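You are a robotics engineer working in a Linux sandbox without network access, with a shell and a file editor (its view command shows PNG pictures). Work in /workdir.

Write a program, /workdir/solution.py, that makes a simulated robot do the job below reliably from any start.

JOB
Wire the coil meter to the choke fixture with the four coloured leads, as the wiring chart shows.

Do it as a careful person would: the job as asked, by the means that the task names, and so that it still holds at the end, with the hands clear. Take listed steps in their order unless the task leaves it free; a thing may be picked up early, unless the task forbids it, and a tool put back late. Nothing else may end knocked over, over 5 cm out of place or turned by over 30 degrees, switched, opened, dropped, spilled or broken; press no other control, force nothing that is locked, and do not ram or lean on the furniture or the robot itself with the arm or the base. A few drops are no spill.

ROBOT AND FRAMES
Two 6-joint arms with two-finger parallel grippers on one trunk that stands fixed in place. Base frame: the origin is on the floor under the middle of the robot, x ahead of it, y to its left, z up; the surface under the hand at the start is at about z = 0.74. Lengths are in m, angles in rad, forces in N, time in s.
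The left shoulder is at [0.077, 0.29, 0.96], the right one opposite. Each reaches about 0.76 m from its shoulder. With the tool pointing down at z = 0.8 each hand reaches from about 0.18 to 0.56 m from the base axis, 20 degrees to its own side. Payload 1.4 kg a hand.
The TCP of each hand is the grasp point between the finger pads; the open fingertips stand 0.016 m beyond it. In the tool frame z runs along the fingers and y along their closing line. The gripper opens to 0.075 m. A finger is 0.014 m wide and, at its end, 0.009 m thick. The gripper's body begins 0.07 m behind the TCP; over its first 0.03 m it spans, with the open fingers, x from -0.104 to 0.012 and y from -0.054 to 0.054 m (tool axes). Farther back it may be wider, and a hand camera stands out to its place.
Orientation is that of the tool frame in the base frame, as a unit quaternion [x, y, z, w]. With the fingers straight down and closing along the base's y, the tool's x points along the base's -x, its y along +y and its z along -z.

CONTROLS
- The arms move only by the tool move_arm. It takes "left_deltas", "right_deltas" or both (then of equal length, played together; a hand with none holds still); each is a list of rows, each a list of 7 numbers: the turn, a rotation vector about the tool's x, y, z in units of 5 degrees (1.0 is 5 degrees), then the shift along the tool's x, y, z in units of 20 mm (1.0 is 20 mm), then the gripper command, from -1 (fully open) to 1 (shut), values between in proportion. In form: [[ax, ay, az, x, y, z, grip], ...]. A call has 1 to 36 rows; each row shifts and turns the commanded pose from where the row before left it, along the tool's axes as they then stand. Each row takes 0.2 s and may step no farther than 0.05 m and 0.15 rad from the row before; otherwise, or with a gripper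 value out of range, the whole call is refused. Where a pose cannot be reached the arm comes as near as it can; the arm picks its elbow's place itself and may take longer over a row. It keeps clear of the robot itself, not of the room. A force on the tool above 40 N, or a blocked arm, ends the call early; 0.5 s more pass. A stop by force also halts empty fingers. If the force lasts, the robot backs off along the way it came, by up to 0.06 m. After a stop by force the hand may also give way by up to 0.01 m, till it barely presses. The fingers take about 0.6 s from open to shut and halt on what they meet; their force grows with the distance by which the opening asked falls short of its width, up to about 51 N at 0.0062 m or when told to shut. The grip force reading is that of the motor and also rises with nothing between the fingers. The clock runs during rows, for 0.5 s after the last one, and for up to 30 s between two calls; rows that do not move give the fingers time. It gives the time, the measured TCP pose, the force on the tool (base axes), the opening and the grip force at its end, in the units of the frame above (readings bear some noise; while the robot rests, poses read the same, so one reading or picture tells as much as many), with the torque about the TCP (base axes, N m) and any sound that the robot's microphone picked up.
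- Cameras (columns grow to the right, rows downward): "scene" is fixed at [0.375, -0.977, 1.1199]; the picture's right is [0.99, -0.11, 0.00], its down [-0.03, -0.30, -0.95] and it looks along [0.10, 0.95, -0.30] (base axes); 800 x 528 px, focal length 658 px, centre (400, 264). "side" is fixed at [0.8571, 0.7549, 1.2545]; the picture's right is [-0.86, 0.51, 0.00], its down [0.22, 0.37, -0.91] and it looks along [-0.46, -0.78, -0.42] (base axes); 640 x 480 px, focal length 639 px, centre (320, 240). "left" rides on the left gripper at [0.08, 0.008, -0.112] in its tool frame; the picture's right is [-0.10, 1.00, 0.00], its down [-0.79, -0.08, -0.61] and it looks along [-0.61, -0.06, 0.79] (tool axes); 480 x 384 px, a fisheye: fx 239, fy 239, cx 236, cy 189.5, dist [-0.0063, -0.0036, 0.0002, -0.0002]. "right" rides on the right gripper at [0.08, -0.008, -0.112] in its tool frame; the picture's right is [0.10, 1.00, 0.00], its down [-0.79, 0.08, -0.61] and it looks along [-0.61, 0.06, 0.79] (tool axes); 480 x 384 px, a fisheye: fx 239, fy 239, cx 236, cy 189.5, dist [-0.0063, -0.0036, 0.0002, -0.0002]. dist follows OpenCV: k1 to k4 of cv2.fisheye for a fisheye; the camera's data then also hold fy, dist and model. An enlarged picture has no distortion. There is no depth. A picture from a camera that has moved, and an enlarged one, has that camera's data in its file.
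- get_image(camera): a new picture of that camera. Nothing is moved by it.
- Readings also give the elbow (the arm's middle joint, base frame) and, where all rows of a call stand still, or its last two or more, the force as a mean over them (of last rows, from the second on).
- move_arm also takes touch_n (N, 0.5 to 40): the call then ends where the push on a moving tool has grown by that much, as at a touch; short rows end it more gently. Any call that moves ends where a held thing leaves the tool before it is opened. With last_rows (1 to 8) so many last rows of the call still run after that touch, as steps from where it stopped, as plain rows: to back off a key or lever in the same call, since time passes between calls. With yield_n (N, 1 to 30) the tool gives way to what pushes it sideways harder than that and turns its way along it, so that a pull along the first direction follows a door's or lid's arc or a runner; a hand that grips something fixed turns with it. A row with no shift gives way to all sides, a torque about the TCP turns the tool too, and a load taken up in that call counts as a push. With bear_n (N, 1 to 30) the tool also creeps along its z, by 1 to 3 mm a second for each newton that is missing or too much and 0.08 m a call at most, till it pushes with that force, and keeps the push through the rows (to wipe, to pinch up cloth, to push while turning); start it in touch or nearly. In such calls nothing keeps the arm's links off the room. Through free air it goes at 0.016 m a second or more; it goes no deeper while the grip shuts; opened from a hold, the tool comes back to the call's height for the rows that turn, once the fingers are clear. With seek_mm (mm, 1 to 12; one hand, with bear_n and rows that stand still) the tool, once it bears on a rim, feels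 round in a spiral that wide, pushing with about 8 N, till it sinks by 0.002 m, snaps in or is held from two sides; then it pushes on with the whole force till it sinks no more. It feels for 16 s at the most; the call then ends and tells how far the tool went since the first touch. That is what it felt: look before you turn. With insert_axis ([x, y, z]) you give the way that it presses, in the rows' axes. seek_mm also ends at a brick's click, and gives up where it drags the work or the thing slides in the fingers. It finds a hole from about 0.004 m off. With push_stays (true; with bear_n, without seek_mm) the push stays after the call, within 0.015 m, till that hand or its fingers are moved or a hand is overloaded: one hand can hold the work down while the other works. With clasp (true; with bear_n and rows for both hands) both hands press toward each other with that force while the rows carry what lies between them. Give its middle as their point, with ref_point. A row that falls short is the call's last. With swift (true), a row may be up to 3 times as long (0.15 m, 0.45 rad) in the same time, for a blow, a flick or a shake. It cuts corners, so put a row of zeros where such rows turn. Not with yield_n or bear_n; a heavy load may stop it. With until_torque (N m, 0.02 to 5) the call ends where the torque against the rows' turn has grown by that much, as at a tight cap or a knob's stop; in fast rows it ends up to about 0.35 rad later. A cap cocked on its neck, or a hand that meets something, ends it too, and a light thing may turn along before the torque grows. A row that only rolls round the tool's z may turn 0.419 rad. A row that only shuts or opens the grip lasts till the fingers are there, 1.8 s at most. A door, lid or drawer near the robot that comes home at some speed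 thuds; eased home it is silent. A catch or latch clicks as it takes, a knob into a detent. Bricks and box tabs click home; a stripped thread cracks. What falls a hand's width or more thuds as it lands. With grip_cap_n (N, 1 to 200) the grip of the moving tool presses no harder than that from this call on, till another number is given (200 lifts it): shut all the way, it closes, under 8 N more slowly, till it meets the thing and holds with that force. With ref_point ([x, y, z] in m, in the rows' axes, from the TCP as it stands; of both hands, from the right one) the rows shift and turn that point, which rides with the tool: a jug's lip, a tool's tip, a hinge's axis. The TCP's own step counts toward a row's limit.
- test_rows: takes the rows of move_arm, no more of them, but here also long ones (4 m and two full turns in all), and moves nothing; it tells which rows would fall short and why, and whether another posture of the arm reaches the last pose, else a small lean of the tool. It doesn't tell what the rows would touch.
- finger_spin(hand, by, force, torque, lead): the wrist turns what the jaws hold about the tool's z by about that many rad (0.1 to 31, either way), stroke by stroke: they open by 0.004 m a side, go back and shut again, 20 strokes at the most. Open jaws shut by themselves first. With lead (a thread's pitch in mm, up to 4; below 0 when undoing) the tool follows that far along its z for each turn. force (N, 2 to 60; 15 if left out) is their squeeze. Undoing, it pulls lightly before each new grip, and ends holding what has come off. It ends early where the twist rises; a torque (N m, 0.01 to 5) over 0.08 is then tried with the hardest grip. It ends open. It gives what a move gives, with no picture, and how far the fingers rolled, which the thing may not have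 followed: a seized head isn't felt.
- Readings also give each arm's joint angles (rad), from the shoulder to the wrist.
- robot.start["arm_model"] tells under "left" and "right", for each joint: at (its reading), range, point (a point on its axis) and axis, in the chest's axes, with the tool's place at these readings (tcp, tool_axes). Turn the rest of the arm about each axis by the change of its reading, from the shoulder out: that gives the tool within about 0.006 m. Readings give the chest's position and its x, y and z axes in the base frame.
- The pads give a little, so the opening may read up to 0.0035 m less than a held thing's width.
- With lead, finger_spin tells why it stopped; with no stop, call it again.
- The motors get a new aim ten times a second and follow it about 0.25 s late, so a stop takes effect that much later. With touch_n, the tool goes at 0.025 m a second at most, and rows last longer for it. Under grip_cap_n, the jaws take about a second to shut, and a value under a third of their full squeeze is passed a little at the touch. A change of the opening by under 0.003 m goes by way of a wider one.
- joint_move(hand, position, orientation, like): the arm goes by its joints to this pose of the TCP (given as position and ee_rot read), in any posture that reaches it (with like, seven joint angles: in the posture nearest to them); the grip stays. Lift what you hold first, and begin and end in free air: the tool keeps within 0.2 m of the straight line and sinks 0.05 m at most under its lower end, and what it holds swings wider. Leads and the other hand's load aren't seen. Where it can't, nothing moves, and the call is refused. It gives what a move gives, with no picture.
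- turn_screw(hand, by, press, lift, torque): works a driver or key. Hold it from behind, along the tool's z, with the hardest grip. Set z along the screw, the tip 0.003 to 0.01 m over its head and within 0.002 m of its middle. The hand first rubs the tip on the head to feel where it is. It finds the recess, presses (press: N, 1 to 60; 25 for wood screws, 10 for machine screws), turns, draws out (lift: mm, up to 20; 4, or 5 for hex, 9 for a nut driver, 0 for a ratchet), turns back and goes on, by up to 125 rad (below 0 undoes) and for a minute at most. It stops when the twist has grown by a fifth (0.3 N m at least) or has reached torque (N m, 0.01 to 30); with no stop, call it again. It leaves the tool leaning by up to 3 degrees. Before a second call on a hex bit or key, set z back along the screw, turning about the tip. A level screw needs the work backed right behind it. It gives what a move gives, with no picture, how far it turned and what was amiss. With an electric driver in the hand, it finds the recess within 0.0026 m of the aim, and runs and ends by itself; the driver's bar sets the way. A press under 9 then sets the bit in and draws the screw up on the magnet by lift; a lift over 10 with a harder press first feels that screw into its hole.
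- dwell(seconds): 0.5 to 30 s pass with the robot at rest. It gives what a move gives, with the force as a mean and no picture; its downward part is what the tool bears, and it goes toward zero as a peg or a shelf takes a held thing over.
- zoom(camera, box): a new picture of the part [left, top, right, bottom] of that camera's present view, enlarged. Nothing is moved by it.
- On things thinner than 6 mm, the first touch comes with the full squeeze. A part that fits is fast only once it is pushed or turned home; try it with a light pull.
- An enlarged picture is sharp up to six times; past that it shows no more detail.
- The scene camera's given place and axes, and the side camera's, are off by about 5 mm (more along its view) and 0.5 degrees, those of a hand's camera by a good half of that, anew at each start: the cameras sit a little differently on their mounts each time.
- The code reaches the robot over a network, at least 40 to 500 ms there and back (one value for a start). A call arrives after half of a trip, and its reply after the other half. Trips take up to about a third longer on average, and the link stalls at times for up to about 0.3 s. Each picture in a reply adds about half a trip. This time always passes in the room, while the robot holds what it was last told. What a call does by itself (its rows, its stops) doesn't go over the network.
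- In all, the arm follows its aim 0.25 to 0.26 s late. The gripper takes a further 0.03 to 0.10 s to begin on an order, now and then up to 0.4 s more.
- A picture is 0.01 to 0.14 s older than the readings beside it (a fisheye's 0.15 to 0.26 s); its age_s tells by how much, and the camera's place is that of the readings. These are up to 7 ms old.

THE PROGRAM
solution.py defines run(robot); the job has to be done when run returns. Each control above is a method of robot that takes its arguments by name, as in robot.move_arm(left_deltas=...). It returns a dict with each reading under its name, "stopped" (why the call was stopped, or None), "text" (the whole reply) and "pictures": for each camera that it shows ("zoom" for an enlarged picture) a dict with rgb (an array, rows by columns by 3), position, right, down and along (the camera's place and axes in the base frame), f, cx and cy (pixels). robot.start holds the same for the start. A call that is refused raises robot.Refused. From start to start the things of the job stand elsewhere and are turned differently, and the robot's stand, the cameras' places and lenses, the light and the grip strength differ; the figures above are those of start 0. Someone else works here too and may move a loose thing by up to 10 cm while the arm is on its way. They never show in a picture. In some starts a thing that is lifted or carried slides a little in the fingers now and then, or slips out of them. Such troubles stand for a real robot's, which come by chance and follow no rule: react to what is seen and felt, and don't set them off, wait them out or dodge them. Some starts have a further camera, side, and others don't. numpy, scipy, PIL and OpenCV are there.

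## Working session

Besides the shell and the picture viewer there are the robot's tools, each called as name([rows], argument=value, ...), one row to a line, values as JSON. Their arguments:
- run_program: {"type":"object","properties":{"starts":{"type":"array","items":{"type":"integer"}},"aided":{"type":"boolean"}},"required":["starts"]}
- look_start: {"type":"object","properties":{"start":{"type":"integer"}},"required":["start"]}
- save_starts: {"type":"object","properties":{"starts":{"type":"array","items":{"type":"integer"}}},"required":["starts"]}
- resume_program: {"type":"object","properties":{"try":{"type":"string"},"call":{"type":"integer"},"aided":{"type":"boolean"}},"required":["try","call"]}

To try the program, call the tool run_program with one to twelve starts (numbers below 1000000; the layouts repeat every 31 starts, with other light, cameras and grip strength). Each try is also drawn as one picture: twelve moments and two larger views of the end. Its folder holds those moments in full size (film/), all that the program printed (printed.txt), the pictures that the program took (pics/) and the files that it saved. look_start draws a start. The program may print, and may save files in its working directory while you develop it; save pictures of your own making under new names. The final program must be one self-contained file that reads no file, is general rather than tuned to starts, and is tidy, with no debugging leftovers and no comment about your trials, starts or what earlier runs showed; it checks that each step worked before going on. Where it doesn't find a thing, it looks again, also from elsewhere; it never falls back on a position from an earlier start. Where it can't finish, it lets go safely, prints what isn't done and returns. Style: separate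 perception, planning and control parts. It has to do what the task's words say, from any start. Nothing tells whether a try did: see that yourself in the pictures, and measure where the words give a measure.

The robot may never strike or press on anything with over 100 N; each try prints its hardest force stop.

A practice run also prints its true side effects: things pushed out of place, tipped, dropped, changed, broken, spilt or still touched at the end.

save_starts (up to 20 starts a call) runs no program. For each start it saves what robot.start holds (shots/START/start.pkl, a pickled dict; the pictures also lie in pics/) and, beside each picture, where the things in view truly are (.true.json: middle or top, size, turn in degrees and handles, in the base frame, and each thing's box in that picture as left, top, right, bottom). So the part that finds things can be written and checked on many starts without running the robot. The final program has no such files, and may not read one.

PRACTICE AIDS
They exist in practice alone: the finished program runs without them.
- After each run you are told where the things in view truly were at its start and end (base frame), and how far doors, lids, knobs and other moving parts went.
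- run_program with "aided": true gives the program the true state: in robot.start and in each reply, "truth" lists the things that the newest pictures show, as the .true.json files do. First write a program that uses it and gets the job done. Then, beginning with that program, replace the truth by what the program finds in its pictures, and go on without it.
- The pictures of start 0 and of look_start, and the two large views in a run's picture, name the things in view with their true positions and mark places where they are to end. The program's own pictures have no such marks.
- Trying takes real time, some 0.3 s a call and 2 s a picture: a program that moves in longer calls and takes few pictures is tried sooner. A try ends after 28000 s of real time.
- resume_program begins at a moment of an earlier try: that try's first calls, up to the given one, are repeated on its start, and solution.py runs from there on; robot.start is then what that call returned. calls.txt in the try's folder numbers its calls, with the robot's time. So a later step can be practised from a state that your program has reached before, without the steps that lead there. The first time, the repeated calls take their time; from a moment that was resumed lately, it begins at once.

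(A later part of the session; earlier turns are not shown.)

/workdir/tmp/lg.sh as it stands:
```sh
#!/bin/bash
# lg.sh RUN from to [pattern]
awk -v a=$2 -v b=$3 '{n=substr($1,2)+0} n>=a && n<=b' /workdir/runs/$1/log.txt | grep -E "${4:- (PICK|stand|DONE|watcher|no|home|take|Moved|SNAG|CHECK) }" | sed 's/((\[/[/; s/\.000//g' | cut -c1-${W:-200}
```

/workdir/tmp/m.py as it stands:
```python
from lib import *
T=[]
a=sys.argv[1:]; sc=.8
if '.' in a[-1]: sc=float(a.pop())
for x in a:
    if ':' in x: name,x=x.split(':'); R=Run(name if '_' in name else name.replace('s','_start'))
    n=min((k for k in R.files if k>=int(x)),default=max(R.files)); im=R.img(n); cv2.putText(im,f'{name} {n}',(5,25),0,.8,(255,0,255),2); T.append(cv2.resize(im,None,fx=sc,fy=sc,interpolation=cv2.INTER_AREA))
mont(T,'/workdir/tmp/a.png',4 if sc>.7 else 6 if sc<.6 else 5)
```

View /workdir/runs/025_start14/film.png

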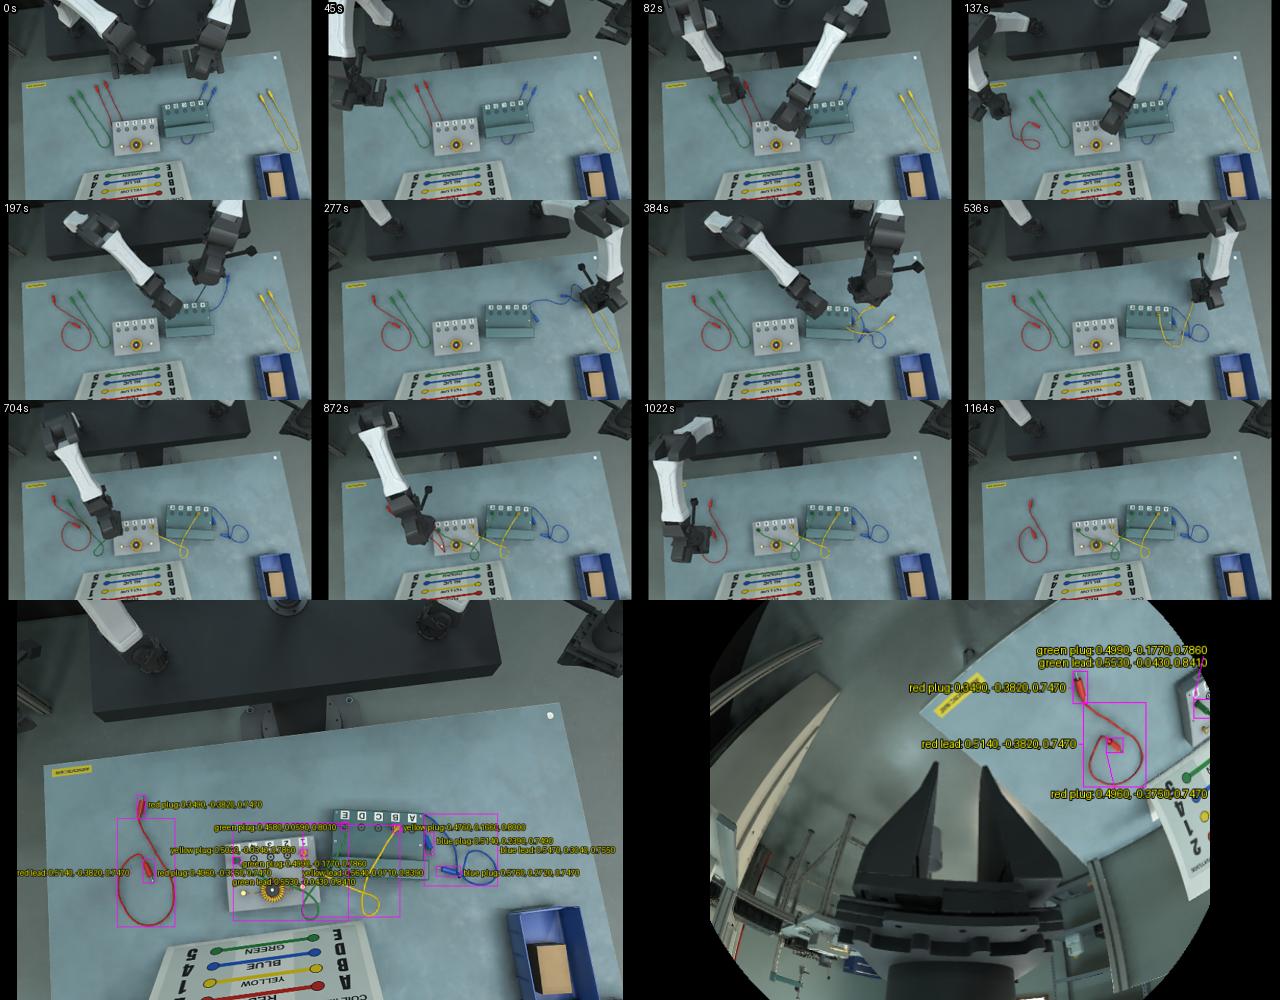

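```bash
cd /workdir; W=230 tmp/lg.sh 025_start14 26 36 "."; W=230 tmp/lg.sh 025_start14 126 186 " (PICK|take|play|SNAG|sight) "
```

```text
#26 52s sight red 1 72 [-4.0 -0.7 -2.3 -162.2 0.8 0.0] [3.4 0.8 1.7 0.2 -0.8 -0.0]
#26 52s sight red 0.972 70 [-3.1 -0.1 -1.4 -161.6 0.8 0.0] [2.5 0.1 1.3 0.0 -0.8 -0.0]
#26 52s noticed red [0.308 -0.263 0.746] -162.0) ([0.295 -0.221 0.746] -161.6))
#26 52s sight green 1 74 [-3.9 -3.8 0.5 -150.6 -0.2 0.0] [3.3 3.1 1.0 -0.1 0.2 -0.0]
#26 52s sight green 1 74 [-4.8 -3.1 -2.2 -151.3 -0.0 0.0] [4.1 2.9 1.4 0.0 0.0 -0.0]
#26 52s noticed green [0.347 -0.376 0.746] -150.7) ([0.326 -0.338 0.746] -151.3))
#27 52s sight red 1 72 [-2.3 -0.2 -1.5 -162.5 3.3 0.0] [1.7 0.4 1.0 0.7 -2.7 -0.0]
#27 52s sight red 1 70 [-0.3 0.3 0.6 -161.7 5.1 0.0] [-0.1 -0.0 -0.0 0.1 -4.2 -0.0]
#27 52s DRAW red [0.504 -0.204 0.740]
#27 52s PICK red right [0.308 -0.263 0.746] (0.419 False 0) False ([0.353 -0.484 0.746] -165.0) [0.283 -0.219 0.746] -72.0 90) ([0.296 -0.261 0.746] -72.0 90))
#28 57s play right 10 [0.299 -0.266 0.796] strain 3.3 F (-1.400 0.900 0.800) w 0.030 
#29 57s sight red 1 66 [-2.3 -1.2 -0.1 0.1 0.2 0.0] [0.965 -0.192 0.974 -0.038 -0.177 0]
#29 57s take False 1.981 2.5 40.7 0.203 [0.308 -0.264 0.745] 8.0 [0.283 -0.219 0.746] -72.0 90) ([0.296 -0.261 0.746] -72.0 90))
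#30 59s play right 4 [0.300 -0.266 0.788] strain 16.7 F (-0.400 0.500 0.600) w 0.030 (right hand out of reach, approached as far as the arm can: row 2 (row 2: the arm would meet the robot's body; short by 0.011 m and 0.0 rad))
#31 60s play right 4 [0.300 -0.268 0.815] strain 3.3 F (-1.400 0 -0.600) w 0.030 
#31 60s go_to_see right [0.308 -0.264 0.745] [0.304 -0.265 0.843]
#32 63s play right 10 [0.308 -0.262 0.846] strain 5.4 F (0.100 -1 0.700) w 0.030 
#33 63s sight red 0.972 70 [-3.8 0.2 -0.5 -161.6 0.6 0.0] [2.7 -0.4 1.3 -0.1 -0.6 0.0]
#33 63s sight red 0.986 71 [-3.8 -0.6 -1.5 -161.7 0.8 0.0] [3.0 0.3 1.5 0.1 -0.8 0.0]
#33 63s noticed red [0.295 -0.222 0.745] -161.7) ([0.308 -0.263 0.746] -161.7))
#33 63s sight yellow 0.594 38 [0.0 -1.0 -0.8 104.9 1.0 0.0] [0.346 0.066 0.459 0.021 -0.998 0]
#33 63s sight green 1 74 [-5.2 -4.3 1.1 -151.3 -0.0 0.0] [4.1 3.2 1.3 0.0 0.0 0.0]
#33 63s sight green 1 74 [-5.9 -3.1 -1.5 -151.3 0.1 0.0] [4.9 2.7 1.7 0.1 -0.1 -0.0]
#33 63s noticed green [0.346 -0.377 0.745] -151.3) ([0.326 -0.339 0.745] -151.2))
#34 63s sight red 1 70 [-0.9 -0.1 1.3 -160.9 5.4 0.0] [0.0 0.0 -0.0 -0.6 -4.4 0.0]
#34 63s sight red 1 72 [-1.8 -0.2 -0.3 -162.1 3.8 0.0] [1.1 0.1 0.6 0.3 -3.1 0.0]
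#34 63s DRAW red [0.504 -0.204 0.740]
#34 63s PICK red right [0.308 -0.263 0.746] (0.209 False 0) False ([0.353 -0.484 0.746] -165.0) [0.283 -0.219 0.746] -72.0 90) ([0.296 -0.261 0.746] -72.0 90))
#35 68s play right 7 [0.301 -0.265 0.797] strain 3.5 F (-0.600 -0.300 1) w 0.030 
#36 68s sight red 1 70 [-1.5 0.3 -0.4 0.2 1.0 0.0] [0.930 -0.062 0.723 -0.058 -0.864 0]
#36 68s take False 3.1 0.203 40.9 0.251 [0.307 -0.263 0.745] 0.870 [0.283 -0.219 0.746] -72.0 90) ([0.296 -0.261 0.746] -72.0 90))
#126 252s play left 14 [0.448 0.476 0.844] strain 5.9 F (-0.200 0.700 0.900) w 0.026 
#127 252s sight yellow 1 72 [2.7 -0.4 1.9 -157.3 0.2 0.0] [-2.3 0.3 -1.0 -0.0 -0.2 -0.0]
#127 252s sight yellow 0.806 58 [3.2 1.0 -3.8 -157.2 0.2 0.0] [-1.195 -0.127 -0.375 -0.005 -0.226 -0]
#127 252s sight blue 1 74 [1.3 -1.6 1.2 19.7 -0.0 0.0] [-0.898 1.144 0.372 0.040 0.028 0]
#127 252s sight blue 1 74 [-1.8 -0.2 4.1 -94.6 -0.2 0.0] [2.0 0.6 -0.7 -0.1 0.2 -0.0]
#127 252s sight blue 0.333 24 [-4.5 -2.5 -6.2 -63.4 -0.2 0.0] [0.960 0.808 0.090 -0.432 0.183 0]
#127 252s sight blue 0.595 44 [-4.2 -1.1 9.1 -176.3 0.1 0.0] [0.570 0.608 -0.307 0.145 -0.091 -0]
#127 252s sight blue 0.343 24 [-2.5 -1.2 1.2 126.2 0.2 0.0] [0.602 -0.214 0.088 -0.229 -0.165 0]
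#128 252s sight yellow 1 72 [4.4 -0.6 3.7 -156.5 6.2 0.0] [-3.5 0.5 -2.1 -0.7 -5.2 -0.0]
#128 252s sight yellow 0.871 61 [5.4 1.3 -2.0 -157.9 7.6 0.0] [-2.3 -0.2 -1.3 0.6 -6.4 -0.0]
#128 252s PICK yellow left [0.440 0.480 0.749] (0 False 0) True ([0.368 0.356 0.746] 180.0) [0.419 0.509 0.746] -72.0 90) ([0.432 0.468 0.747] -71.0 90))
#129 256s play left 6 [0.438 0.476 0.799] strain 4.0 F (-3.9 -2.2 0.200) w 0.019 
#130 256s sight yellow 0.786 55 [-0.6 0.9 1.8 0.3 4.2 0.0] [0.4 0.0 0.2 0.1 -3.4 -0.0]
#130 256s take False 0.746 3.8 40.0 0.735 [0.437 0.480 0.749] 1.923 [0.419 0.509 0.746] -72.0 90) ([0.432 0.468 0.747] -71.0 90))
#131 259s play left 4 [0.437 0.481 0.774] strain 1.436 F (-0.600 -0.100 0.800) w 0.019 
#132 259s sight yellow 0.871 61 [0.0 1.1 -0.4 -0.3 2.7 0.0] [-0.0 -0.0 -0.0 0.2 -2.2 -0.0]
#132 259s take False 0.519 0.086 15.2 0.289 [0.438 0.481 0.749] 2.4 [0.419 0.509 0.746] -72.0 90) ([0.432 0.468 0.747] -71.0 90))
#133 261s play left 5 [0.439 0.481 0.769] strain 12.3 F (-1.500 -0.200 4.8) w 0.019 
#134 263s play left 5 [0.436 0.480 0.795] strain 5.2 F (-0.800 -0.800 -0.400) w 0.019 
#135 265s play left 6 [0.437 0.481 0.848] strain 3.4 F (1.400 0.800 -0.200) w 0.019 
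#136 265s sight yellow 1 72 [2.9 -0.2 4.7 -157.7 0.0 0.0] [-3.3 0.3 -1.7 0.0 -0.0 -0.0]
#136 265s sight yellow 0.778 56 [1.7 0.7 -5.1 -156.5 0.6 0.0] [0.406 0.065 0.501 0.068 -0.557 0]
#136 265s sight yellow 0.694 50 [-7.1 -1.0 11.6 -157.6 0.5 0.0] [1.4 0.2 0.1 -0.0 -0.5 0.0]
#136 265s sight blue 1 74 [1.5 -2.3 1.5 19.7 0.1 0.0] [-1.2 1.5 0.5 -0.1 -0.1 0.0]
#136 265s sight blue 1 74 [-1.7 0.1 2.8 -87.4 -0.3 0.0] [1.7 0.7 -0.7 -0.1 0.3 -0.0]
#136 265s sight blue 0.405 30 [1.6 2.8 -3.7 114.0 0.1 0.0] [0.482 -0.283 0.626 -0.001 -0.086 -0]
#136 265s sight blue 0.471 32 [-1.6 -5.5 1.7 -14.8 -0.6 0.0] [1.065 0.106 -1.004 -0.264 0.637 0]
#136 265s sight blue 0.554 41 [-3.9 -0.3 7.2 -173.2 0.1 0.0] [0.506 0.455 -0.318 0.302 -0.089 -0]
#137 265s sight yellow 1 72 [4.0 -0.2 6.6 -156.9 5.1 0.0] [-4.3 0.4 -2.6 -0.3 -4.3 -0.0]
#137 265s sight yellow 0.703 45 [5.9 1.7 -2.0 -160.2 23.6 0.0] [-1.3 -0.2 -1.4 3.0 -19.2 -0.0]
#137 265s sight yellow 0.672 43 [6.8 1.8 -0.8 -160.3 24.3 0.0] [0.1 0.0 0.2 0.6 -3.7 -0.0]
#137 265s PICK yellow left [0.441 0.482 0.753] (0.209 False 0) True ([0.368 0.356 0.746] 180.0) [0.419 0.509 0.746] -72.0 90) ([0.432 0.468 0.747] -71.0 90))
#138 270s play left 4 [0.438 0.479 0.806] strain 3.6 F (0 0.400 0.500) w 0.019 
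#139 270s sight yellow 0.757 53 [-4.1 0.5 1.6 3.0 -18.2 0.0] [1.7 0.2 1.1 -1.2 9.4 0.0]
#139 270s take False 2.7 2.1 45.7 2.2 [0.438 0.481 0.750] 11.8 [0.419 0.509 0.746] -72.0 90) ([0.432 0.468 0.747] -71.0 90))
#140 272s play left 4 [0.435 0.481 0.776] strain 1.261 F (-0.200 -1.100 0.100) w 0.019 
#141 272s sight yellow 0.868 59 [-1.6 0.4 -0.2 1.0 -9.8 0.0] [0.4 0.0 0.4 -0.8 6.4 -0.0]
#141 272s take False 0.123 0.536 16.4 0.202 [0.438 0.482 0.749] 8.3 [0.419 0.509 0.746] -72.0 90) ([0.432 0.468 0.747] -71.0 90))
#142 275s play left 5 [0.436 0.482 0.767] strain 9.5 F (-1.200 -0.800 5.6) w 0.019 
#143 275s sight yellow 0.809 55 [-7.9 -0.7 0.0 0.6 -5.6 0.0] [3.9 0.5 3.7 -0.5 3.9 -0.0]
#143 275s take True 5.5 0.658 3.8 0.384 [0.434 0.480 0.753] 6.6 [0.419 0.509 0.746] -72.0 90) ([0.432 0.468 0.746] -71.0 90))
#144 277s play left 3 [0.435 0.482 0.768] strain 5.2 F (1 0.600 0.400) w 0.019 
#145 278s play left 4 [0.436 0.481 0.765] strain 6.8 F (0.900 -0.500 5.3) w 0.019 
#146 278s sight yellow 0.818 54 [-5.8 -1.3 -3.4 0.6 -3.6 0.0] [3.8 0.6 3.8 -0.4 2.7 -0.0]
#146 278s take True 5.8 0.406 2.0 1.029 [0.434 0.479 0.753] 5.7 [0.419 0.509 0.746] -72.0 90) ([0.432 0.469 0.746] -71.0 90))
#147 280s play left 2 [0.435 0.480 0.767] strain 4.8 F (3.6 2.5 0) w 0.019 
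#148 282s play left 4 [0.432 0.480 0.765] strain 4.7 F (0.900 0.900 3.9) w 0.019 
#149 282s sight yellow 0.667 44 [-4.2 0.5 -1.7 0.8 -1.5 0.0] [3.1 0.4 3.3 -0.1 1.3 0.0]
#149 282s take True 3.8 0.305 1.013 0.888 [0.432 0.480 0.754] 5.5 [0.419 0.509 0.746] -72.0 90) ([0.431 0.468 0.746] -70.0 90))
#150 284s play left 3 [0.426 0.478 0.766] strain 3.5 F (2.5 0.600 -0.300) w 0.019 
#151 285s play left 3 [0.427 0.476 0.765] strain 4.2 F (0.500 0 2.2) w 0.019 
#152 285s sight yellow 0.561 37 [-2.9 -1.8 -1.5 0.8 -0.5 0.0] [2.2 0.3 2.5 -0.0 0.5 0.0]
#152 285s take True 2.1 0.717 0.602 0.828 [0.432 0.478 0.754] 5.5 [0.419 0.509 0.746] -72.0 90) ([0.431 0.467 0.746] -70.0 90))
#153 292s play left 2 [0.427 0.477 0.770] strain 3.4 F (0.600 -0.100 2.4) w 0.004 
#154 293s play left 1 [0.427 0.477 0.770] strain 3.5 F (-0.300 -0.600 0.500) w 0.026 
#155 295s play left 5 [0.421 0.474 0.796] strain 7.6 F (0.300 0.100 -0.700) w 0.026 
#156 297s play left 5 [0.429 0.477 0.852] strain 0.920 F (0.300 -0.800 -0.300) w 0.026 
#157 297s sight yellow 0.889 64 [1.5 -0.2 3.9 -151.1 -0.2 0.0] [-2.1 -0.5 -1.1 -0.0 0.2 -0.0]
#157 297s sight yellow 1 72 [3.2 0.0 5.7 -157.4 -0.1 0.0] [-3.9 0.3 -2.0 0.0 0.1 -0.0]
#157 297s sight blue 1 74 [2.1 -2.5 1.8 20.3 -0.1 0.0] [-1.4 1.7 0.6 0.1 0.1 -0.0]
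#157 297s sight blue 0.618 42 [4.1 -0.4 5.8 -9.1 -0.1 0.0] [0.419 0.085 -0.863 -0.192 0.111 0]
#157 297s sight blue 0.529 36 [-2.0 -1.2 0.0 -0.5 -0.5 0.0] [0.698 -0.250 -0.562 0.191 0.505 0]
#157 297s sight blue 0.257 18 [1.4 1.2 -2.2 174.4 -0.0 0.0] [-1.3 -0.5 1.8 -0.0 0.0 -0.0]
#157 297s sight blue 0.405 30 [1.7 -1.7 6.0 -148.1 0.1 0.0] [0.173 0.439 -0.719 -0.380 -0.061 0]
#158 297s sight yellow 0.779 53 [3.4 0.6 6.6 -154.9 14.5 0.0] [-3.9 -0.9 -3.4 2.6 -11.9 0.0]
#158 297s sight yellow 0.857 60 [5.8 1.1 8.6 -153.9 8.8 0.0] [-0.6 -0.1 -0.5 0.3 -1.6 -0.0]
#158 297s sight yellow 1 70 [3.5 0.0 7.3 -157.0 4.3 0.0] [-4.2 0.4 -2.6 -0.3 -3.6 -0.0]
#158 297s PICK yellow left [0.438 0.473 0.753] (-0.209 False 0) True ([0.368 0.356 0.746] 180.0) [0.419 0.509 0.747] -72.0 90) ([0.433 0.461 0.746] -66.0 90))
#159 302s play left 7 [0.442 0.475 0.809] strain 5.4 F (-2.5 -0.700 0.400) w 0.019 
#160 302s sight yellow 0.875 63 [-2.9 -0.2 0.5 0.9 5.9 0.0] [1.6 0.1 0.8 0.2 -3.6 0.0]
#160 302s take False 2.3 0.582 46.3 1.321 [0.437 0.473 0.752] 9.5 [0.419 0.509 0.747] -72.0 90) ([0.433 0.461 0.746] -66.0 90))
#161 304s play left 4 [0.440 0.474 0.777] strain 2.1 F (-3.3 -1.800 -0.100) w 0.019 
#162 304s sight yellow 0.889 64 [-1.7 1.3 -0.9 0.5 2.2 0.0] [1.0 0.0 0.6 0.1 -1.5 -0.0]
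#162 304s take False 0.182 0.799 14.8 0.758 [0.437 0.474 0.751] 10.2 [0.419 0.509 0.747] -72.0 90) ([0.433 0.460 0.747] -66.0 90))
#163 307s play left 4 [0.440 0.475 0.762] strain 2.2 F (-0.500 -0.600 1.400) w 0.019 
#164 308s play left 2 [0.440 0.476 0.761] strain 5.2 F (2.9 0.100 3.6) w 0.019 
#165 308s sight yellow 0.857 60 [2.2 -0.1 -0.1 -0.2 6.2 0.0] [-1.3 -0.1 -0.9 0.4 -4.4 -0.0]
#165 308s take True 0.630 0.607 0.577 0.132 [0.438 0.474 0.751] 11.9 [0.419 0.509 0.747] -72.0 90) ([0.433 0.461 0.749] -66.0 99))
#166 310s play left 2 [0.440 0.476 0.762] strain 1.439 F (-0.800 -0.500 0.900) w 0.011 
#167 312s play left 5 [0.447 0.450 0.786] strain 3.8 F (-0.200 -0.200 -0.100) w 0.011 
#168 314s play left 6 [0.459 0.384 0.793] strain 5.8 F (0.900 0.700 -0.100) w 0.011 
#169 316s play left 5 [0.431 0.356 0.780] strain 3.3 F (0.900 0.200 -0.400) w 0.011 
#170 318s play left 5 [0.375 0.354 0.763] strain 5.0 F (1.200 -0.700 -1.500) w 0.011 
#171 319s play left 4 [0.369 0.356 0.760] strain 5.2 F (0.200 -0.100 2.7) w 0.011 
#172 321s play left 1 [0.370 0.356 0.758] strain 3.3 F (-0.600 0.100 1.200) w 0.017 
#173 322s play left 2 [0.370 0.357 0.758] strain 1.449 F (-0.300 -1.200 -0.200) w 0.017 
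#174 323s play left 2 [0.370 0.357 0.757] strain 4.7 F (-0.900 -0.600 2.2) w 0.017 
#175 326s play left 9 [0.374 0.359 0.765] strain 8.6 F (2.1 0.600 1.300) w 0.017 
#176 326s sight yellow 0.797 59 [0.6 1.2 1.5 5.2 -5.6 0.0] [-0.5 -0.1 0.1 -0.4 4.7 -0.0]
#176 326s take True 1.040 0.111 7.4 5.1 [0.365 0.358 0.746] 0.944 [0.411 0.515 0.747] -101.0 90) ([0.357 0.350 0.747] -88.0 90))
#177 328s play left 2 [0.372 0.360 0.765] strain 2.9 F (1.300 0.400 0.100) w 0.011 
#178 330s play left 5 [0.411 0.367 0.820] strain 4.8 F (-0.900 -0.700 -1) w 0.011 
#179 332s play left 5 [0.436 0.364 0.866] strain 26.9 F (-1.300 -2.3 -4.7) w 0.011 
#179 332s SNAG 26.9 [0.436 0.364 0.866]
#180 334s play left 6 [0.420 0.371 0.836] strain 5.7 F (0.500 -0.500 0.400) w 0.011 
#181 336s play left 6 [0.370 0.362 0.767] strain 3.7 F (-0.600 0.500 0.600) w 0.011 
#182 338s play left 2 [0.367 0.364 0.767] strain 3.5 F (1.200 -0.400 0.100) w 0.026 
#183 340s play left 4 [0.365 0.364 0.798] strain 2.7 F (0.600 0.200 -0.400) w 0.026 
#184 343s play left 10 [0.367 0.365 0.839] strain 3.0 F (1.500 1.400 0.500) w 0.026 
#185 343s sight yellow 1 74 [1.2 -1.6 2.1 160.1 0.2 0.0] [-1.4 1.5 -0.6 -0.2 -0.2 0.0]
#185 343s sight yellow 1 72 [-0.7 -0.3 3.1 -173.0 0.5 0.0] [-0.482 -0.029 -0.315 0.037 -0.462 0]
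#185 343s sight yellow 0.432 32 [-2.5 2.4 2.3 -35.8 0.1 0.0] [0.231 0.070 -0.279 0.418 -0.143 -0]
#185 343s sight blue 0.970 64 [7.9 -4.7 8.9 6.6 -0.1 0.0] [-0.349 0.185 -0.761 0.361 0.119 -0]
#185 343s sight blue 0.338 23 [-0.2 2.6 -1.6 17.4 -0.1 0.0] [0.345 -0.348 0.045 -0.300 0.059 -0]
#185 343s sight blue 0.559 38 [4.6 0.8 -5.4 -173.1 -0.1 0.0] [-0.499 -0.231 0.774 -0.954 0.077 0]
#186 343s sight yellow 1 74 [1.2 -2.0 2.5 161.9 0.7 0.0] [-1.5 1.6 -0.7 -0.7 -0.7 0.0]
```

```bash
cd /workdir; W=200 tmp/lg.sh 025_start14 431 545 " (PICK|take|stand|SNAG|watcher|no) " | sed 's/ (\[0.3[0-9]* -0.[34][0-9]* 0.747\].*//'
```

```text
#431 800s PICK red right [0.458 -0.369 0.746] (-0.559 False 0) False None [0.455 -0.361 0.747] -36.0 90)
#433 807s take False 7.7 5.2 41.8 0.309 [0.464 -0.365 0.744] 1.064 [0.455 -0.361 0.747] -36.0 90)
#435 809s take False 0.288 1.414 16.8 0.332 [0.464 -0.364 0.743] 1.766 [0.455 -0.361 0.747] -36.0 90)
#437 812s take True 0.429 1.122 1.114 2.0 [0.465 -0.363 0.747] 0.450 [0.456 -0.360 0.748] -35.0 95) ([0.318 -0.456 0.748] 104.0 94))
#446 832s watcher [0.455 0.214 1]
#449 836s stand red fixture tip [1.8 4.9 34.6] lean [-0.9 1.9 -57.3] held [-5.0 0.4 2.3] [-0.736 0.540 0.233] [0.505 -0.064 0.835] 62.0 8)
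#452 841s stand red fixture tip [-0.4 1.3 13.5] lean [0.3 0.1 -57.3] held [-5.3 0.9 1.4] [-0.888 0.556 0.231] [0.502 -0.068 0.813] 61.0 5)
#455 846s stand red fixture tip [-0.1 0.7 2.5] lean [-0.5 -0.1 -57.3] held [-5.6 0.9 1.7] [-0.889 1.191 0.221] [0.502 -0.068 0.803] 62.0 5)
#458 853s stand red fixture tip [0.7 2.6 0.3] lean [-10.0 1.2 -56.4] held [-4.7 0.1 1.3] [-1.5 12.8 0.2] [0.507 -0.066 0.799] 58.0 12)
#461 857s stand red fixture tip [-0.7 2.1 0.9] lean [-11.1 1.6 -56.2] held [-5.0 -0.1 1.5] [-1.9 13.5 0.2] [0.506 -0.067 0.800] 58.0 12)
#483 903s PICK red right [0.482 -0.367 0.747] (-0.559 False 0) False None [0.474 -0.362 0.747] -56.0 90)
#485 913s take False 0.920 1.134 36.7 0.718 [0.483 -0.368 0.746] 12.1 [0.474 -0.362 0.747] -56.0 90)
#487 915s take False 0.867 0.062 18.2 0.253 [0.483 -0.368 0.745] 12.2 [0.474 -0.362 0.747] -56.0 90)
#489 917s take True 0.168 0.268 0.800 2.8 [0.484 -0.368 0.749] 12.1 [0.476 -0.364 0.750] -54.0 100)
#498 938s watcher [0.455 0.214 1]
#501 942s stand red fixture tip [0.7 6.1 34.2] lean [-0.7 1.9 -57.3] held [-4.8 0.9 3.1] [-0.210 0.053 0.471] [0.503 -0.063 0.834] 81.0 9)
#504 946s stand red fixture tip [0.5 -0.3 10.7] lean [0.4 -0.0 -57.3] held [-4.9 1.3 2.8] [-0.265 -0.120 0.464] [0.503 -0.069 0.810] 81.0 7)
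#507 950s stand red fixture tip [-1.6 -0.3 2.8] lean [-0.8 0.1 -57.3] held [-5.3 1.3 3.4] [-0.527 0.713 0.490] [0.501 -0.070 0.803] 81.0 7)
#510 954s stand red fixture tip [0.8 1.8 4.4] lean [0.0 0.3 -57.3] held [-5.2 1.1 3.6] [-0.703 0.793 0.509] [0.503 -0.067 0.805] 81.0 6)
#513 958s stand red fixture tip [-1.7 -1.6 2.0] lean [-0.3 -0.0 -57.3] held [-5.2 1.2 2.9] [-0.723 0.720 0.491] [0.501 -0.071 0.802] 81.0 6)
#516 963s stand red fixture tip [0.7 -0.1 1.8] lean [-0.0 0.3 -57.3] held [-5.6 1.0 3.1] [-0.894 1.010 0.497] [0.503 -0.069 0.802] 81.0 6)
#519 970s stand red fixture tip [1.0 3.2 0.8] lean [-9.4 0.9 -56.5] held [-4.0 1.1 2.2] [-1.0 12.1 0.4] [0.507 -0.066 0.800] 78.0 10)
#522 973s stand red fixture tip [-0.7 4.5 0.9] lean [-9.9 0.9 -56.4] held [-4.1 1.1 2.3] [-1.1 12.2 0.4] [0.506 -0.065 0.800] 78.0 11)
```

View /workdir/runs/025_start24/film.png

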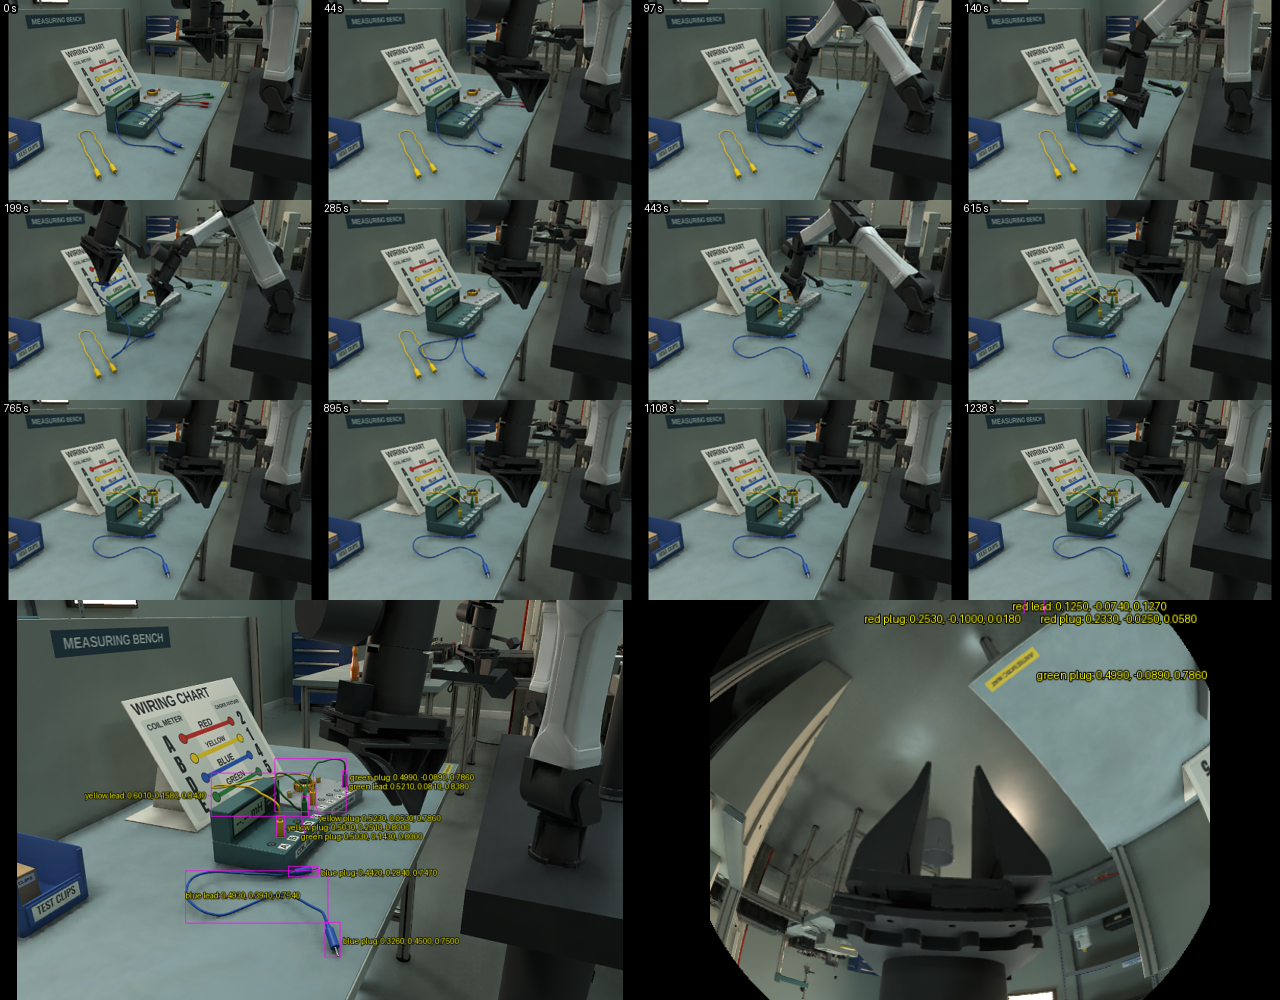

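```bash
cd /workdir/tmp; cat t30.py; python t30.py; ls -la a.png
```

```text
from lib import *
C={'red':(0,0,220),'yellow':(0,190,220),'blue':(220,60,0),'green':(0,160,0)}
ims=[]
for st in range(31):
    T=things(st); S=330
    im=np.full((190,395,3),245,np.uint8)
    m=true_box(T,METER)
    y0=m.p[1] if m else 0.1
    def px(p): return (int((y0+0.49-p[1])*S),int((0.78-p[0])*S))
    if m: cv2.line(im,px([m.p[0]+.035-.25,y0+.48]),px([m.p[0]+.035-.25,y0-.71]),(150,150,150),1)
    for k in KINDS:
        b=true_box(T,k)
        if b: cv2.polylines(im,[np.array([px(b.apply([x,y,0])) for x,y in ((BOX_FRONT,-BOX_HALF),(BOX_FRONT,BOX_HALF),(BOX_BACK,BOX_HALF),(BOX_BACK,-BOX_HALF))])],True,(60,60,60),1,cv2.LINE_AA)
    for c in COLOURS:
        P=[t for t in T if t['name']==c+' plug']; L=[t for t in T if t['name']==c+' lead']
        for t in P:
            d=bearing(np.radians(t['yaw']+90)); p=np.array(t['centre'])
            cv2.line(im,px(p-.015*d),px(p+.015*d),C[c],4,cv2.LINE_AA); cv2.line(im,px(p),px(p+.28*d),C[c],1,cv2.LINE_AA)
        for t in L: cv2.circle(im,px(t['centre']),3,C[c],-1)
    for s in (.29,-.29): cv2.circle(im,px([.077,s]),int(.45*S),(200,200,200),1)
    cv2.putText(im,str(st),(3,18),0,.6,(0,0,0),2); cv2.rectangle(im,(0,0),(394,189),(0,0,0),1); ims.append(im)
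mont(ims,'/workdir/tmp/a.png',4)
-rw-r--r-- 1 agent agent 544558 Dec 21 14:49 a.png
```

View /workdir/tmp/a.png

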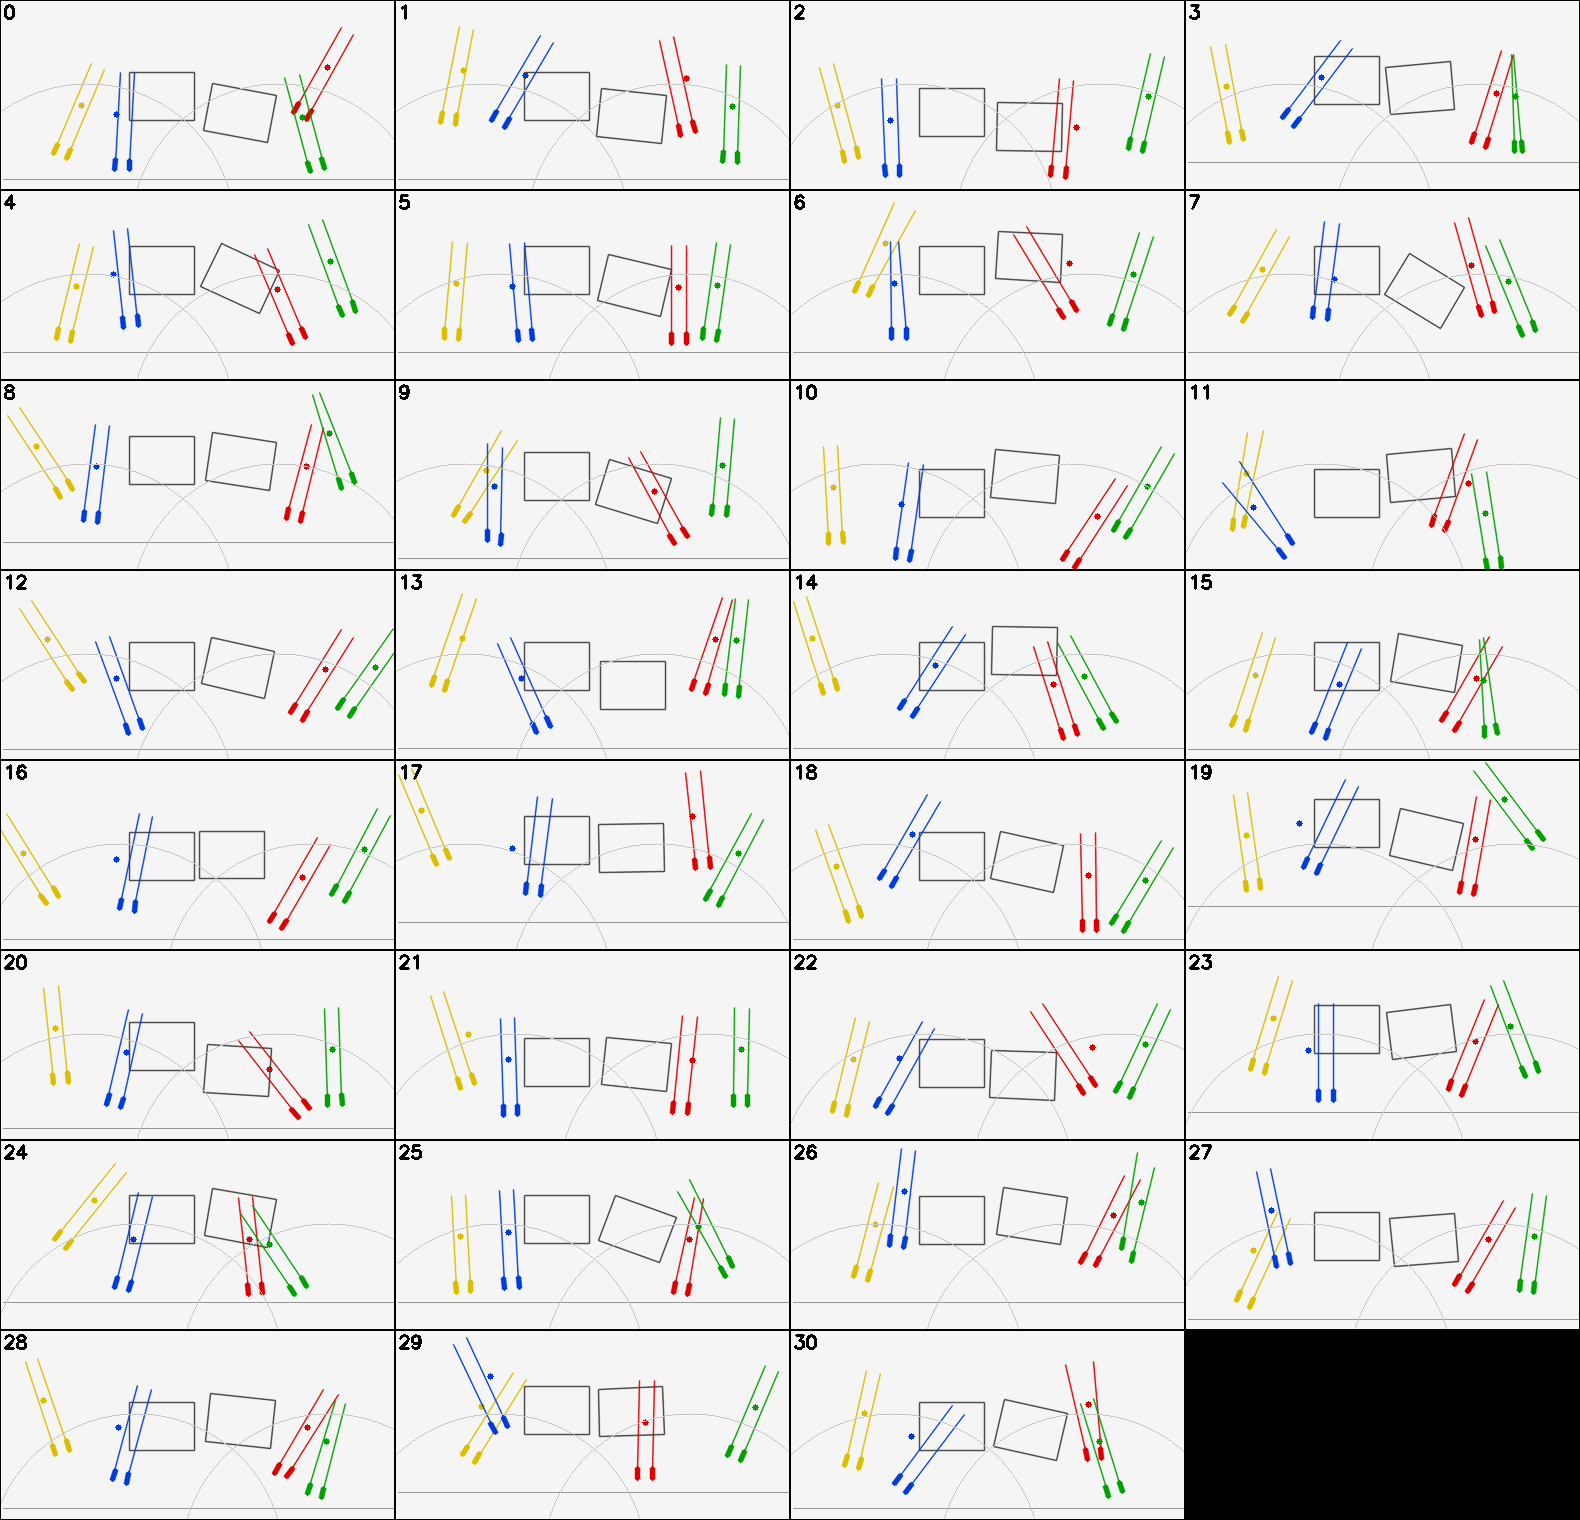

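```bash
cd /workdir; W=230 tmp/lg.sh 025_start3 440 660 " (PICK|take|stand|SNAG|watcher|no|home|DONE) " | sed 's/ \[0.476 -0.075 0.786\] -3[0-9].0 0)//'
```

```text
#440 736s PICK red right [0.573 -0.221 0.745] (0.593 False 0) False ([0.350 -0.011 0.746] -105.0) ([0.559 -0.226 0.754] 99.0 61))
#442 742s take False 2.7 5.3 38.0 6.8 [0.568 -0.218 0.749] 11.0 ([0.559 -0.226 0.754] 99.0 61))
#444 745s take False 0.918 1.446 11.7 1.955 [0.567 -0.219 0.751] 14.5 ([0.559 -0.226 0.754] 99.0 61))
#447 748s take True 3.5 2.9 0.607 1.062 [0.566 -0.221 0.752] 17.2 ([0.559 -0.226 0.754] 95.0 61))
#450 751s take True 1.287 1.505 0.028 0.475 [0.567 -0.223 0.752] 19.7 ([0.560 -0.226 0.754] 94.0 61))
#467 779s PICK red left [0.390 -0.003 0.744] (-0.209 False 0) True ([0.365 0.019 0.746] -105.0) ([0.382 -0.010 0.747] -45.0 90))
#470 790s take False 9.5 1.129 48.9 3.2 [0.389 -0.009 0.744] 16.0 ([0.382 -0.010 0.747] -45.0 90))
#472 792s take False 1.448 0.329 14.3 0.129 [0.389 -0.009 0.744] 16.0 ([0.382 -0.010 0.747] -45.0 90))
#474 794s take True 0.540 0.055 1.112 1.998 [0.388 -0.010 0.748] 16.1 ([0.382 -0.009 0.748] -46.0 94))
#485 812s take True 0.038 0.934 6.1 3.3 [0.370 0.013 0.745] 8.4 ([0.364 0.012 0.756] -32.0 110))
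#492 827s watcher [0.399 -0.081 1.014]
#495 831s stand red meter tip [-17.0 0.1 36.4] lean [-14.2 -0.5 -55.5] held [1.119 0.337 -1.085] [0.2 13.5 -0.7] ([0.492 0.188 0.850] -70.0 18))
#498 836s no sighting meter 52
#498 836s stand red meter tip [-1.9 -0.2 12.5] lean [-2.4 -0.0 -57.3] held [0.1 0.8 -2.2] [0.2 15.7 -0.7] ([0.502 0.187 0.826] -69.0 4))
#515 872s PICK red left [0.370 0.011 0.745] (-0.209 False 0) True ([0.365 0.019 0.746] -105.0) ([0.362 0.011 0.747] -39.0 90))
#517 877s take False 3.0 3.8 40.8 1.112 [0.370 0.014 0.745] 0.648 ([0.362 0.011 0.747] -39.0 90))
#519 879s take False 0.980 1.521 17.1 0.319 [0.370 0.014 0.745] 0.728 ([0.362 0.011 0.747] -39.0 90))
#521 881s take True 1.504 1.120 0.006 1.301 [0.372 0.014 0.746] 2.2 ([0.365 0.011 0.749] -39.0 99))
#533 900s take True 3.8 0.757 4.8 3.3 [0.371 0.018 0.746] 8.2 ([0.365 0.016 0.749] -28.0 99))
#536 903s take True 3.7 0.277 0.008 0.729 [0.372 0.019 0.750] 12.2 ([0.366 0.016 0.749] -31.0 99))
#539 906s take True 3.7 0.180 0.052 3.8 [0.373 0.022 0.751] 16.2 ([0.366 0.018 0.749] -31.0 98))
#544 912s take True 5.1 0.433 0.154 1.484 [0.377 0.025 0.750] 12.3 ([0.371 0.023 0.749] -27.0 99))
#548 916s take True 4.6 0.246 0.156 1.280 [0.380 0.027 0.750] 8.3 ([0.375 0.025 0.749] -25.0 98))
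#552 921s take True 3.2 0.057 0.089 4.7 [0.383 0.030 0.750] 16.3 ([0.377 0.028 0.749] -27.0 99))
#556 925s take True 4.3 0.390 0.176 0.981 [0.386 0.033 0.750] 12.3 ([0.380 0.030 0.749] -22.0 99))
#562 935s PICK red left [0.386 0.038 0.746] (0 False 0) True ([0.365 0.049 0.746] -105.0) ([0.379 0.037 0.747] -27.0 90))
#564 941s take False 1.827 1.645 40.8 1.389 [0.386 0.040 0.745] 0.611 ([0.379 0.037 0.747] -27.0 90))
#566 943s take False 1.783 0.535 18.1 0.222 [0.386 0.040 0.745] 0.297 ([0.379 0.037 0.747] -27.0 90))
#568 945s take True 0.134 0.258 0.426 0.544 [0.386 0.040 0.745] 0.320 ([0.379 0.037 0.747] -27.0 90))
#580 964s take True 2.8 1.139 5.7 3.5 [0.368 0.047 0.745] 8.4 ([0.362 0.045 0.754] -29.0 108))
#587 978s watcher [0.400 -0.082 1.014]
#590 982s stand red meter tip [-15.5 -3.3 35.5] lean [-15.1 -0.7 -55.3] held [0.4 0.4 -3.1] [0.2 14.1 0.2] ([0.494 0.184 0.849] -83.0 16))
#604 1012s PICK red left [0.367 0.050 0.745] (0 False 0) True ([0.365 0.049 0.746] -105.0) ([0.360 0.050 0.747] -39.0 90))
#606 1018s take False 2.8 0.498 39.5 0.896 [0.367 0.052 0.745] 0.270 ([0.360 0.050 0.747] -39.0 90))
#608 1020s take False 0.288 0.692 17.2 0.393 [0.368 0.053 0.744] 0.056 ([0.360 0.050 0.747] -39.0 90))
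#610 1022s take True 1.780 0.369 0.501 0.098 [0.367 0.052 0.745] 0.047 ([0.360 0.050 0.747] -39.0 90))
#620 1037s take True 0.742 0.090 4.9 4.8 [0.367 0.046 0.746] 8.1 ([0.361 0.043 0.749] -29.0 99))
#627 1052s watcher [0.400 -0.083 1.014]
#630 1056s stand red meter tip [-3.7 1.1 33.7] lean [-4.7 0.9 -57.1] held [-4.8 0.9 1.2] [-0.9 4.4 -0.3] ([0.502 0.188 0.848] -89.0 6))
#633 1060s stand red meter tip [0.9 2.0 10.7] lean [0.1 0.6 -57.3] held [-5.3 1.3 1.4] [-1.5 4.1 -0.3] ([0.505 0.188 0.825] -89.0 3))
#636 1064s stand red meter tip [1.2 1.0 4.5] lean [0.6 0.6 -57.3] held [-5.2 1.4 1.5] [-2.0 3.8 -0.3] ([0.504 0.187 0.819] -89.0 2))
#639 1067s stand red meter tip [-0.2 -0.2 2.7] lean [-0.0 0.2 -57.3] held [-5.4 1.4 1.6] [-2.3 3.7 -0.3] ([0.503 0.186 0.817] -89.0 2))
#642 1074s stand red meter tip [-0.4 0.3 -9.2] lean [-0.7 0.4 -57.3] held [-5.8 0.9 2.2] [-2.3 5.0 -0.3] ([0.503 0.186 0.805] -89.0 1))
#643 1076s home red meter 4.0 [12.7 -1.2 -1.3] ([0.503 0.186 0.805] -89.0 1))
#645 1080s home red meter 6.7 [6.7 -1.3 -0.0] ([0.505 0.186 0.805] -88.0 6))
#647 1082s home red meter 6.6 [2.8 -0.5 1.7] ([0.505 0.186 0.805] -88.0 7))
#651 1091s home red meter 5.4 [2.6 -0.3 4.3] ([0.505 0.187 0.804] -88.0 5))
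#653 1093s home red meter 5.4 [1.7 0.6 1.9] ([0.505 0.186 0.804] -88.0 5))
#658 1106s DONE red meter 0.578 ([0.504 0.187 0.800] -88.0 4))
```

```bash
cd /workdir; W=200 tmp/lg.sh 025_start14 446 458 " (sight|stand) " | sed 's/ (\[0.3[0-9]* -0.[34][0-9]* 0.747\].*//'; cd tmp; python m.py 025s14:435 437 448 449 454 455 457 458
```

```text
#449 836s sight red 0.784 40 [-4.1 -0.1 3.2 0.4 0.5 0.0] [0.089 0.215 -0.152 -0.389 0.108 -0]
#449 836s sight red 0.684 26 [0.1 0.6 -0.4 -2.3 0.3 0.0] [0.0 -0.2 0.1 1.6 -0.0 -0.0]
#449 836s stand red fixture tip [1.8 4.9 34.6] lean [-0.9 1.9 -57.3] held [-5.0 0.4 2.3] [-0.736 0.540 0.233] [0.505 -0.064 0.835] 62.0 8)
#452 841s sight red 0.843 43 [-0.514 -0.300 0.164 1.042 -0.292 0] [0.078 0.301 -0.180 -1.038 0.257 -0]
#452 841s sight red 0.686 24 [-0.262 0.383 -1.262 -0.904 0.480 0] [0.429 0.103 0.392 0.749 -0.430 -0]
#452 841s stand red fixture tip [-0.4 1.3 13.5] lean [0.3 0.1 -57.3] held [-5.3 0.9 1.4] [-0.888 0.556 0.231] [0.502 -0.068 0.813] 61.0 5)
#455 846s sight red 0.840 42 [-0.388 -0.286 0.716 1.102 0.360 0] [0.080 0.304 -0.198 -1.098 0.275 -0]
#455 846s sight red 0.676 25 [-0.564 -0.062 -0.384 -0.270 1.111 0] [0.588 0.102 0.170 0.266 -1.109 0]
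#455 846s stand red fixture tip [-0.1 0.7 2.5] lean [-0.5 -0.1 -57.3] held [-5.6 0.9 1.7] [-0.889 1.191 0.221] [0.502 -0.068 0.803] 62.0 5)
#458 853s sight red 0.636 35 [1.1 -0.2 -0.1 0.4 11.2 0.0] [0.057 0.180 -0.094 -0.433 0.078 0]
#458 853s sight red 0.714 25 [-0.2 -1.4 -0.4 -1.6 -0.0 0.0] [-0.046 0.589 0.421 1.039 0.314 0]
#458 853s stand red fixture tip [0.7 2.6 0.3] lean [-10.0 1.2 -56.4] held [-4.7 0.1 1.3] [-1.5 12.8 0.2] [0.507 -0.066 0.799] 58.0 12)
```

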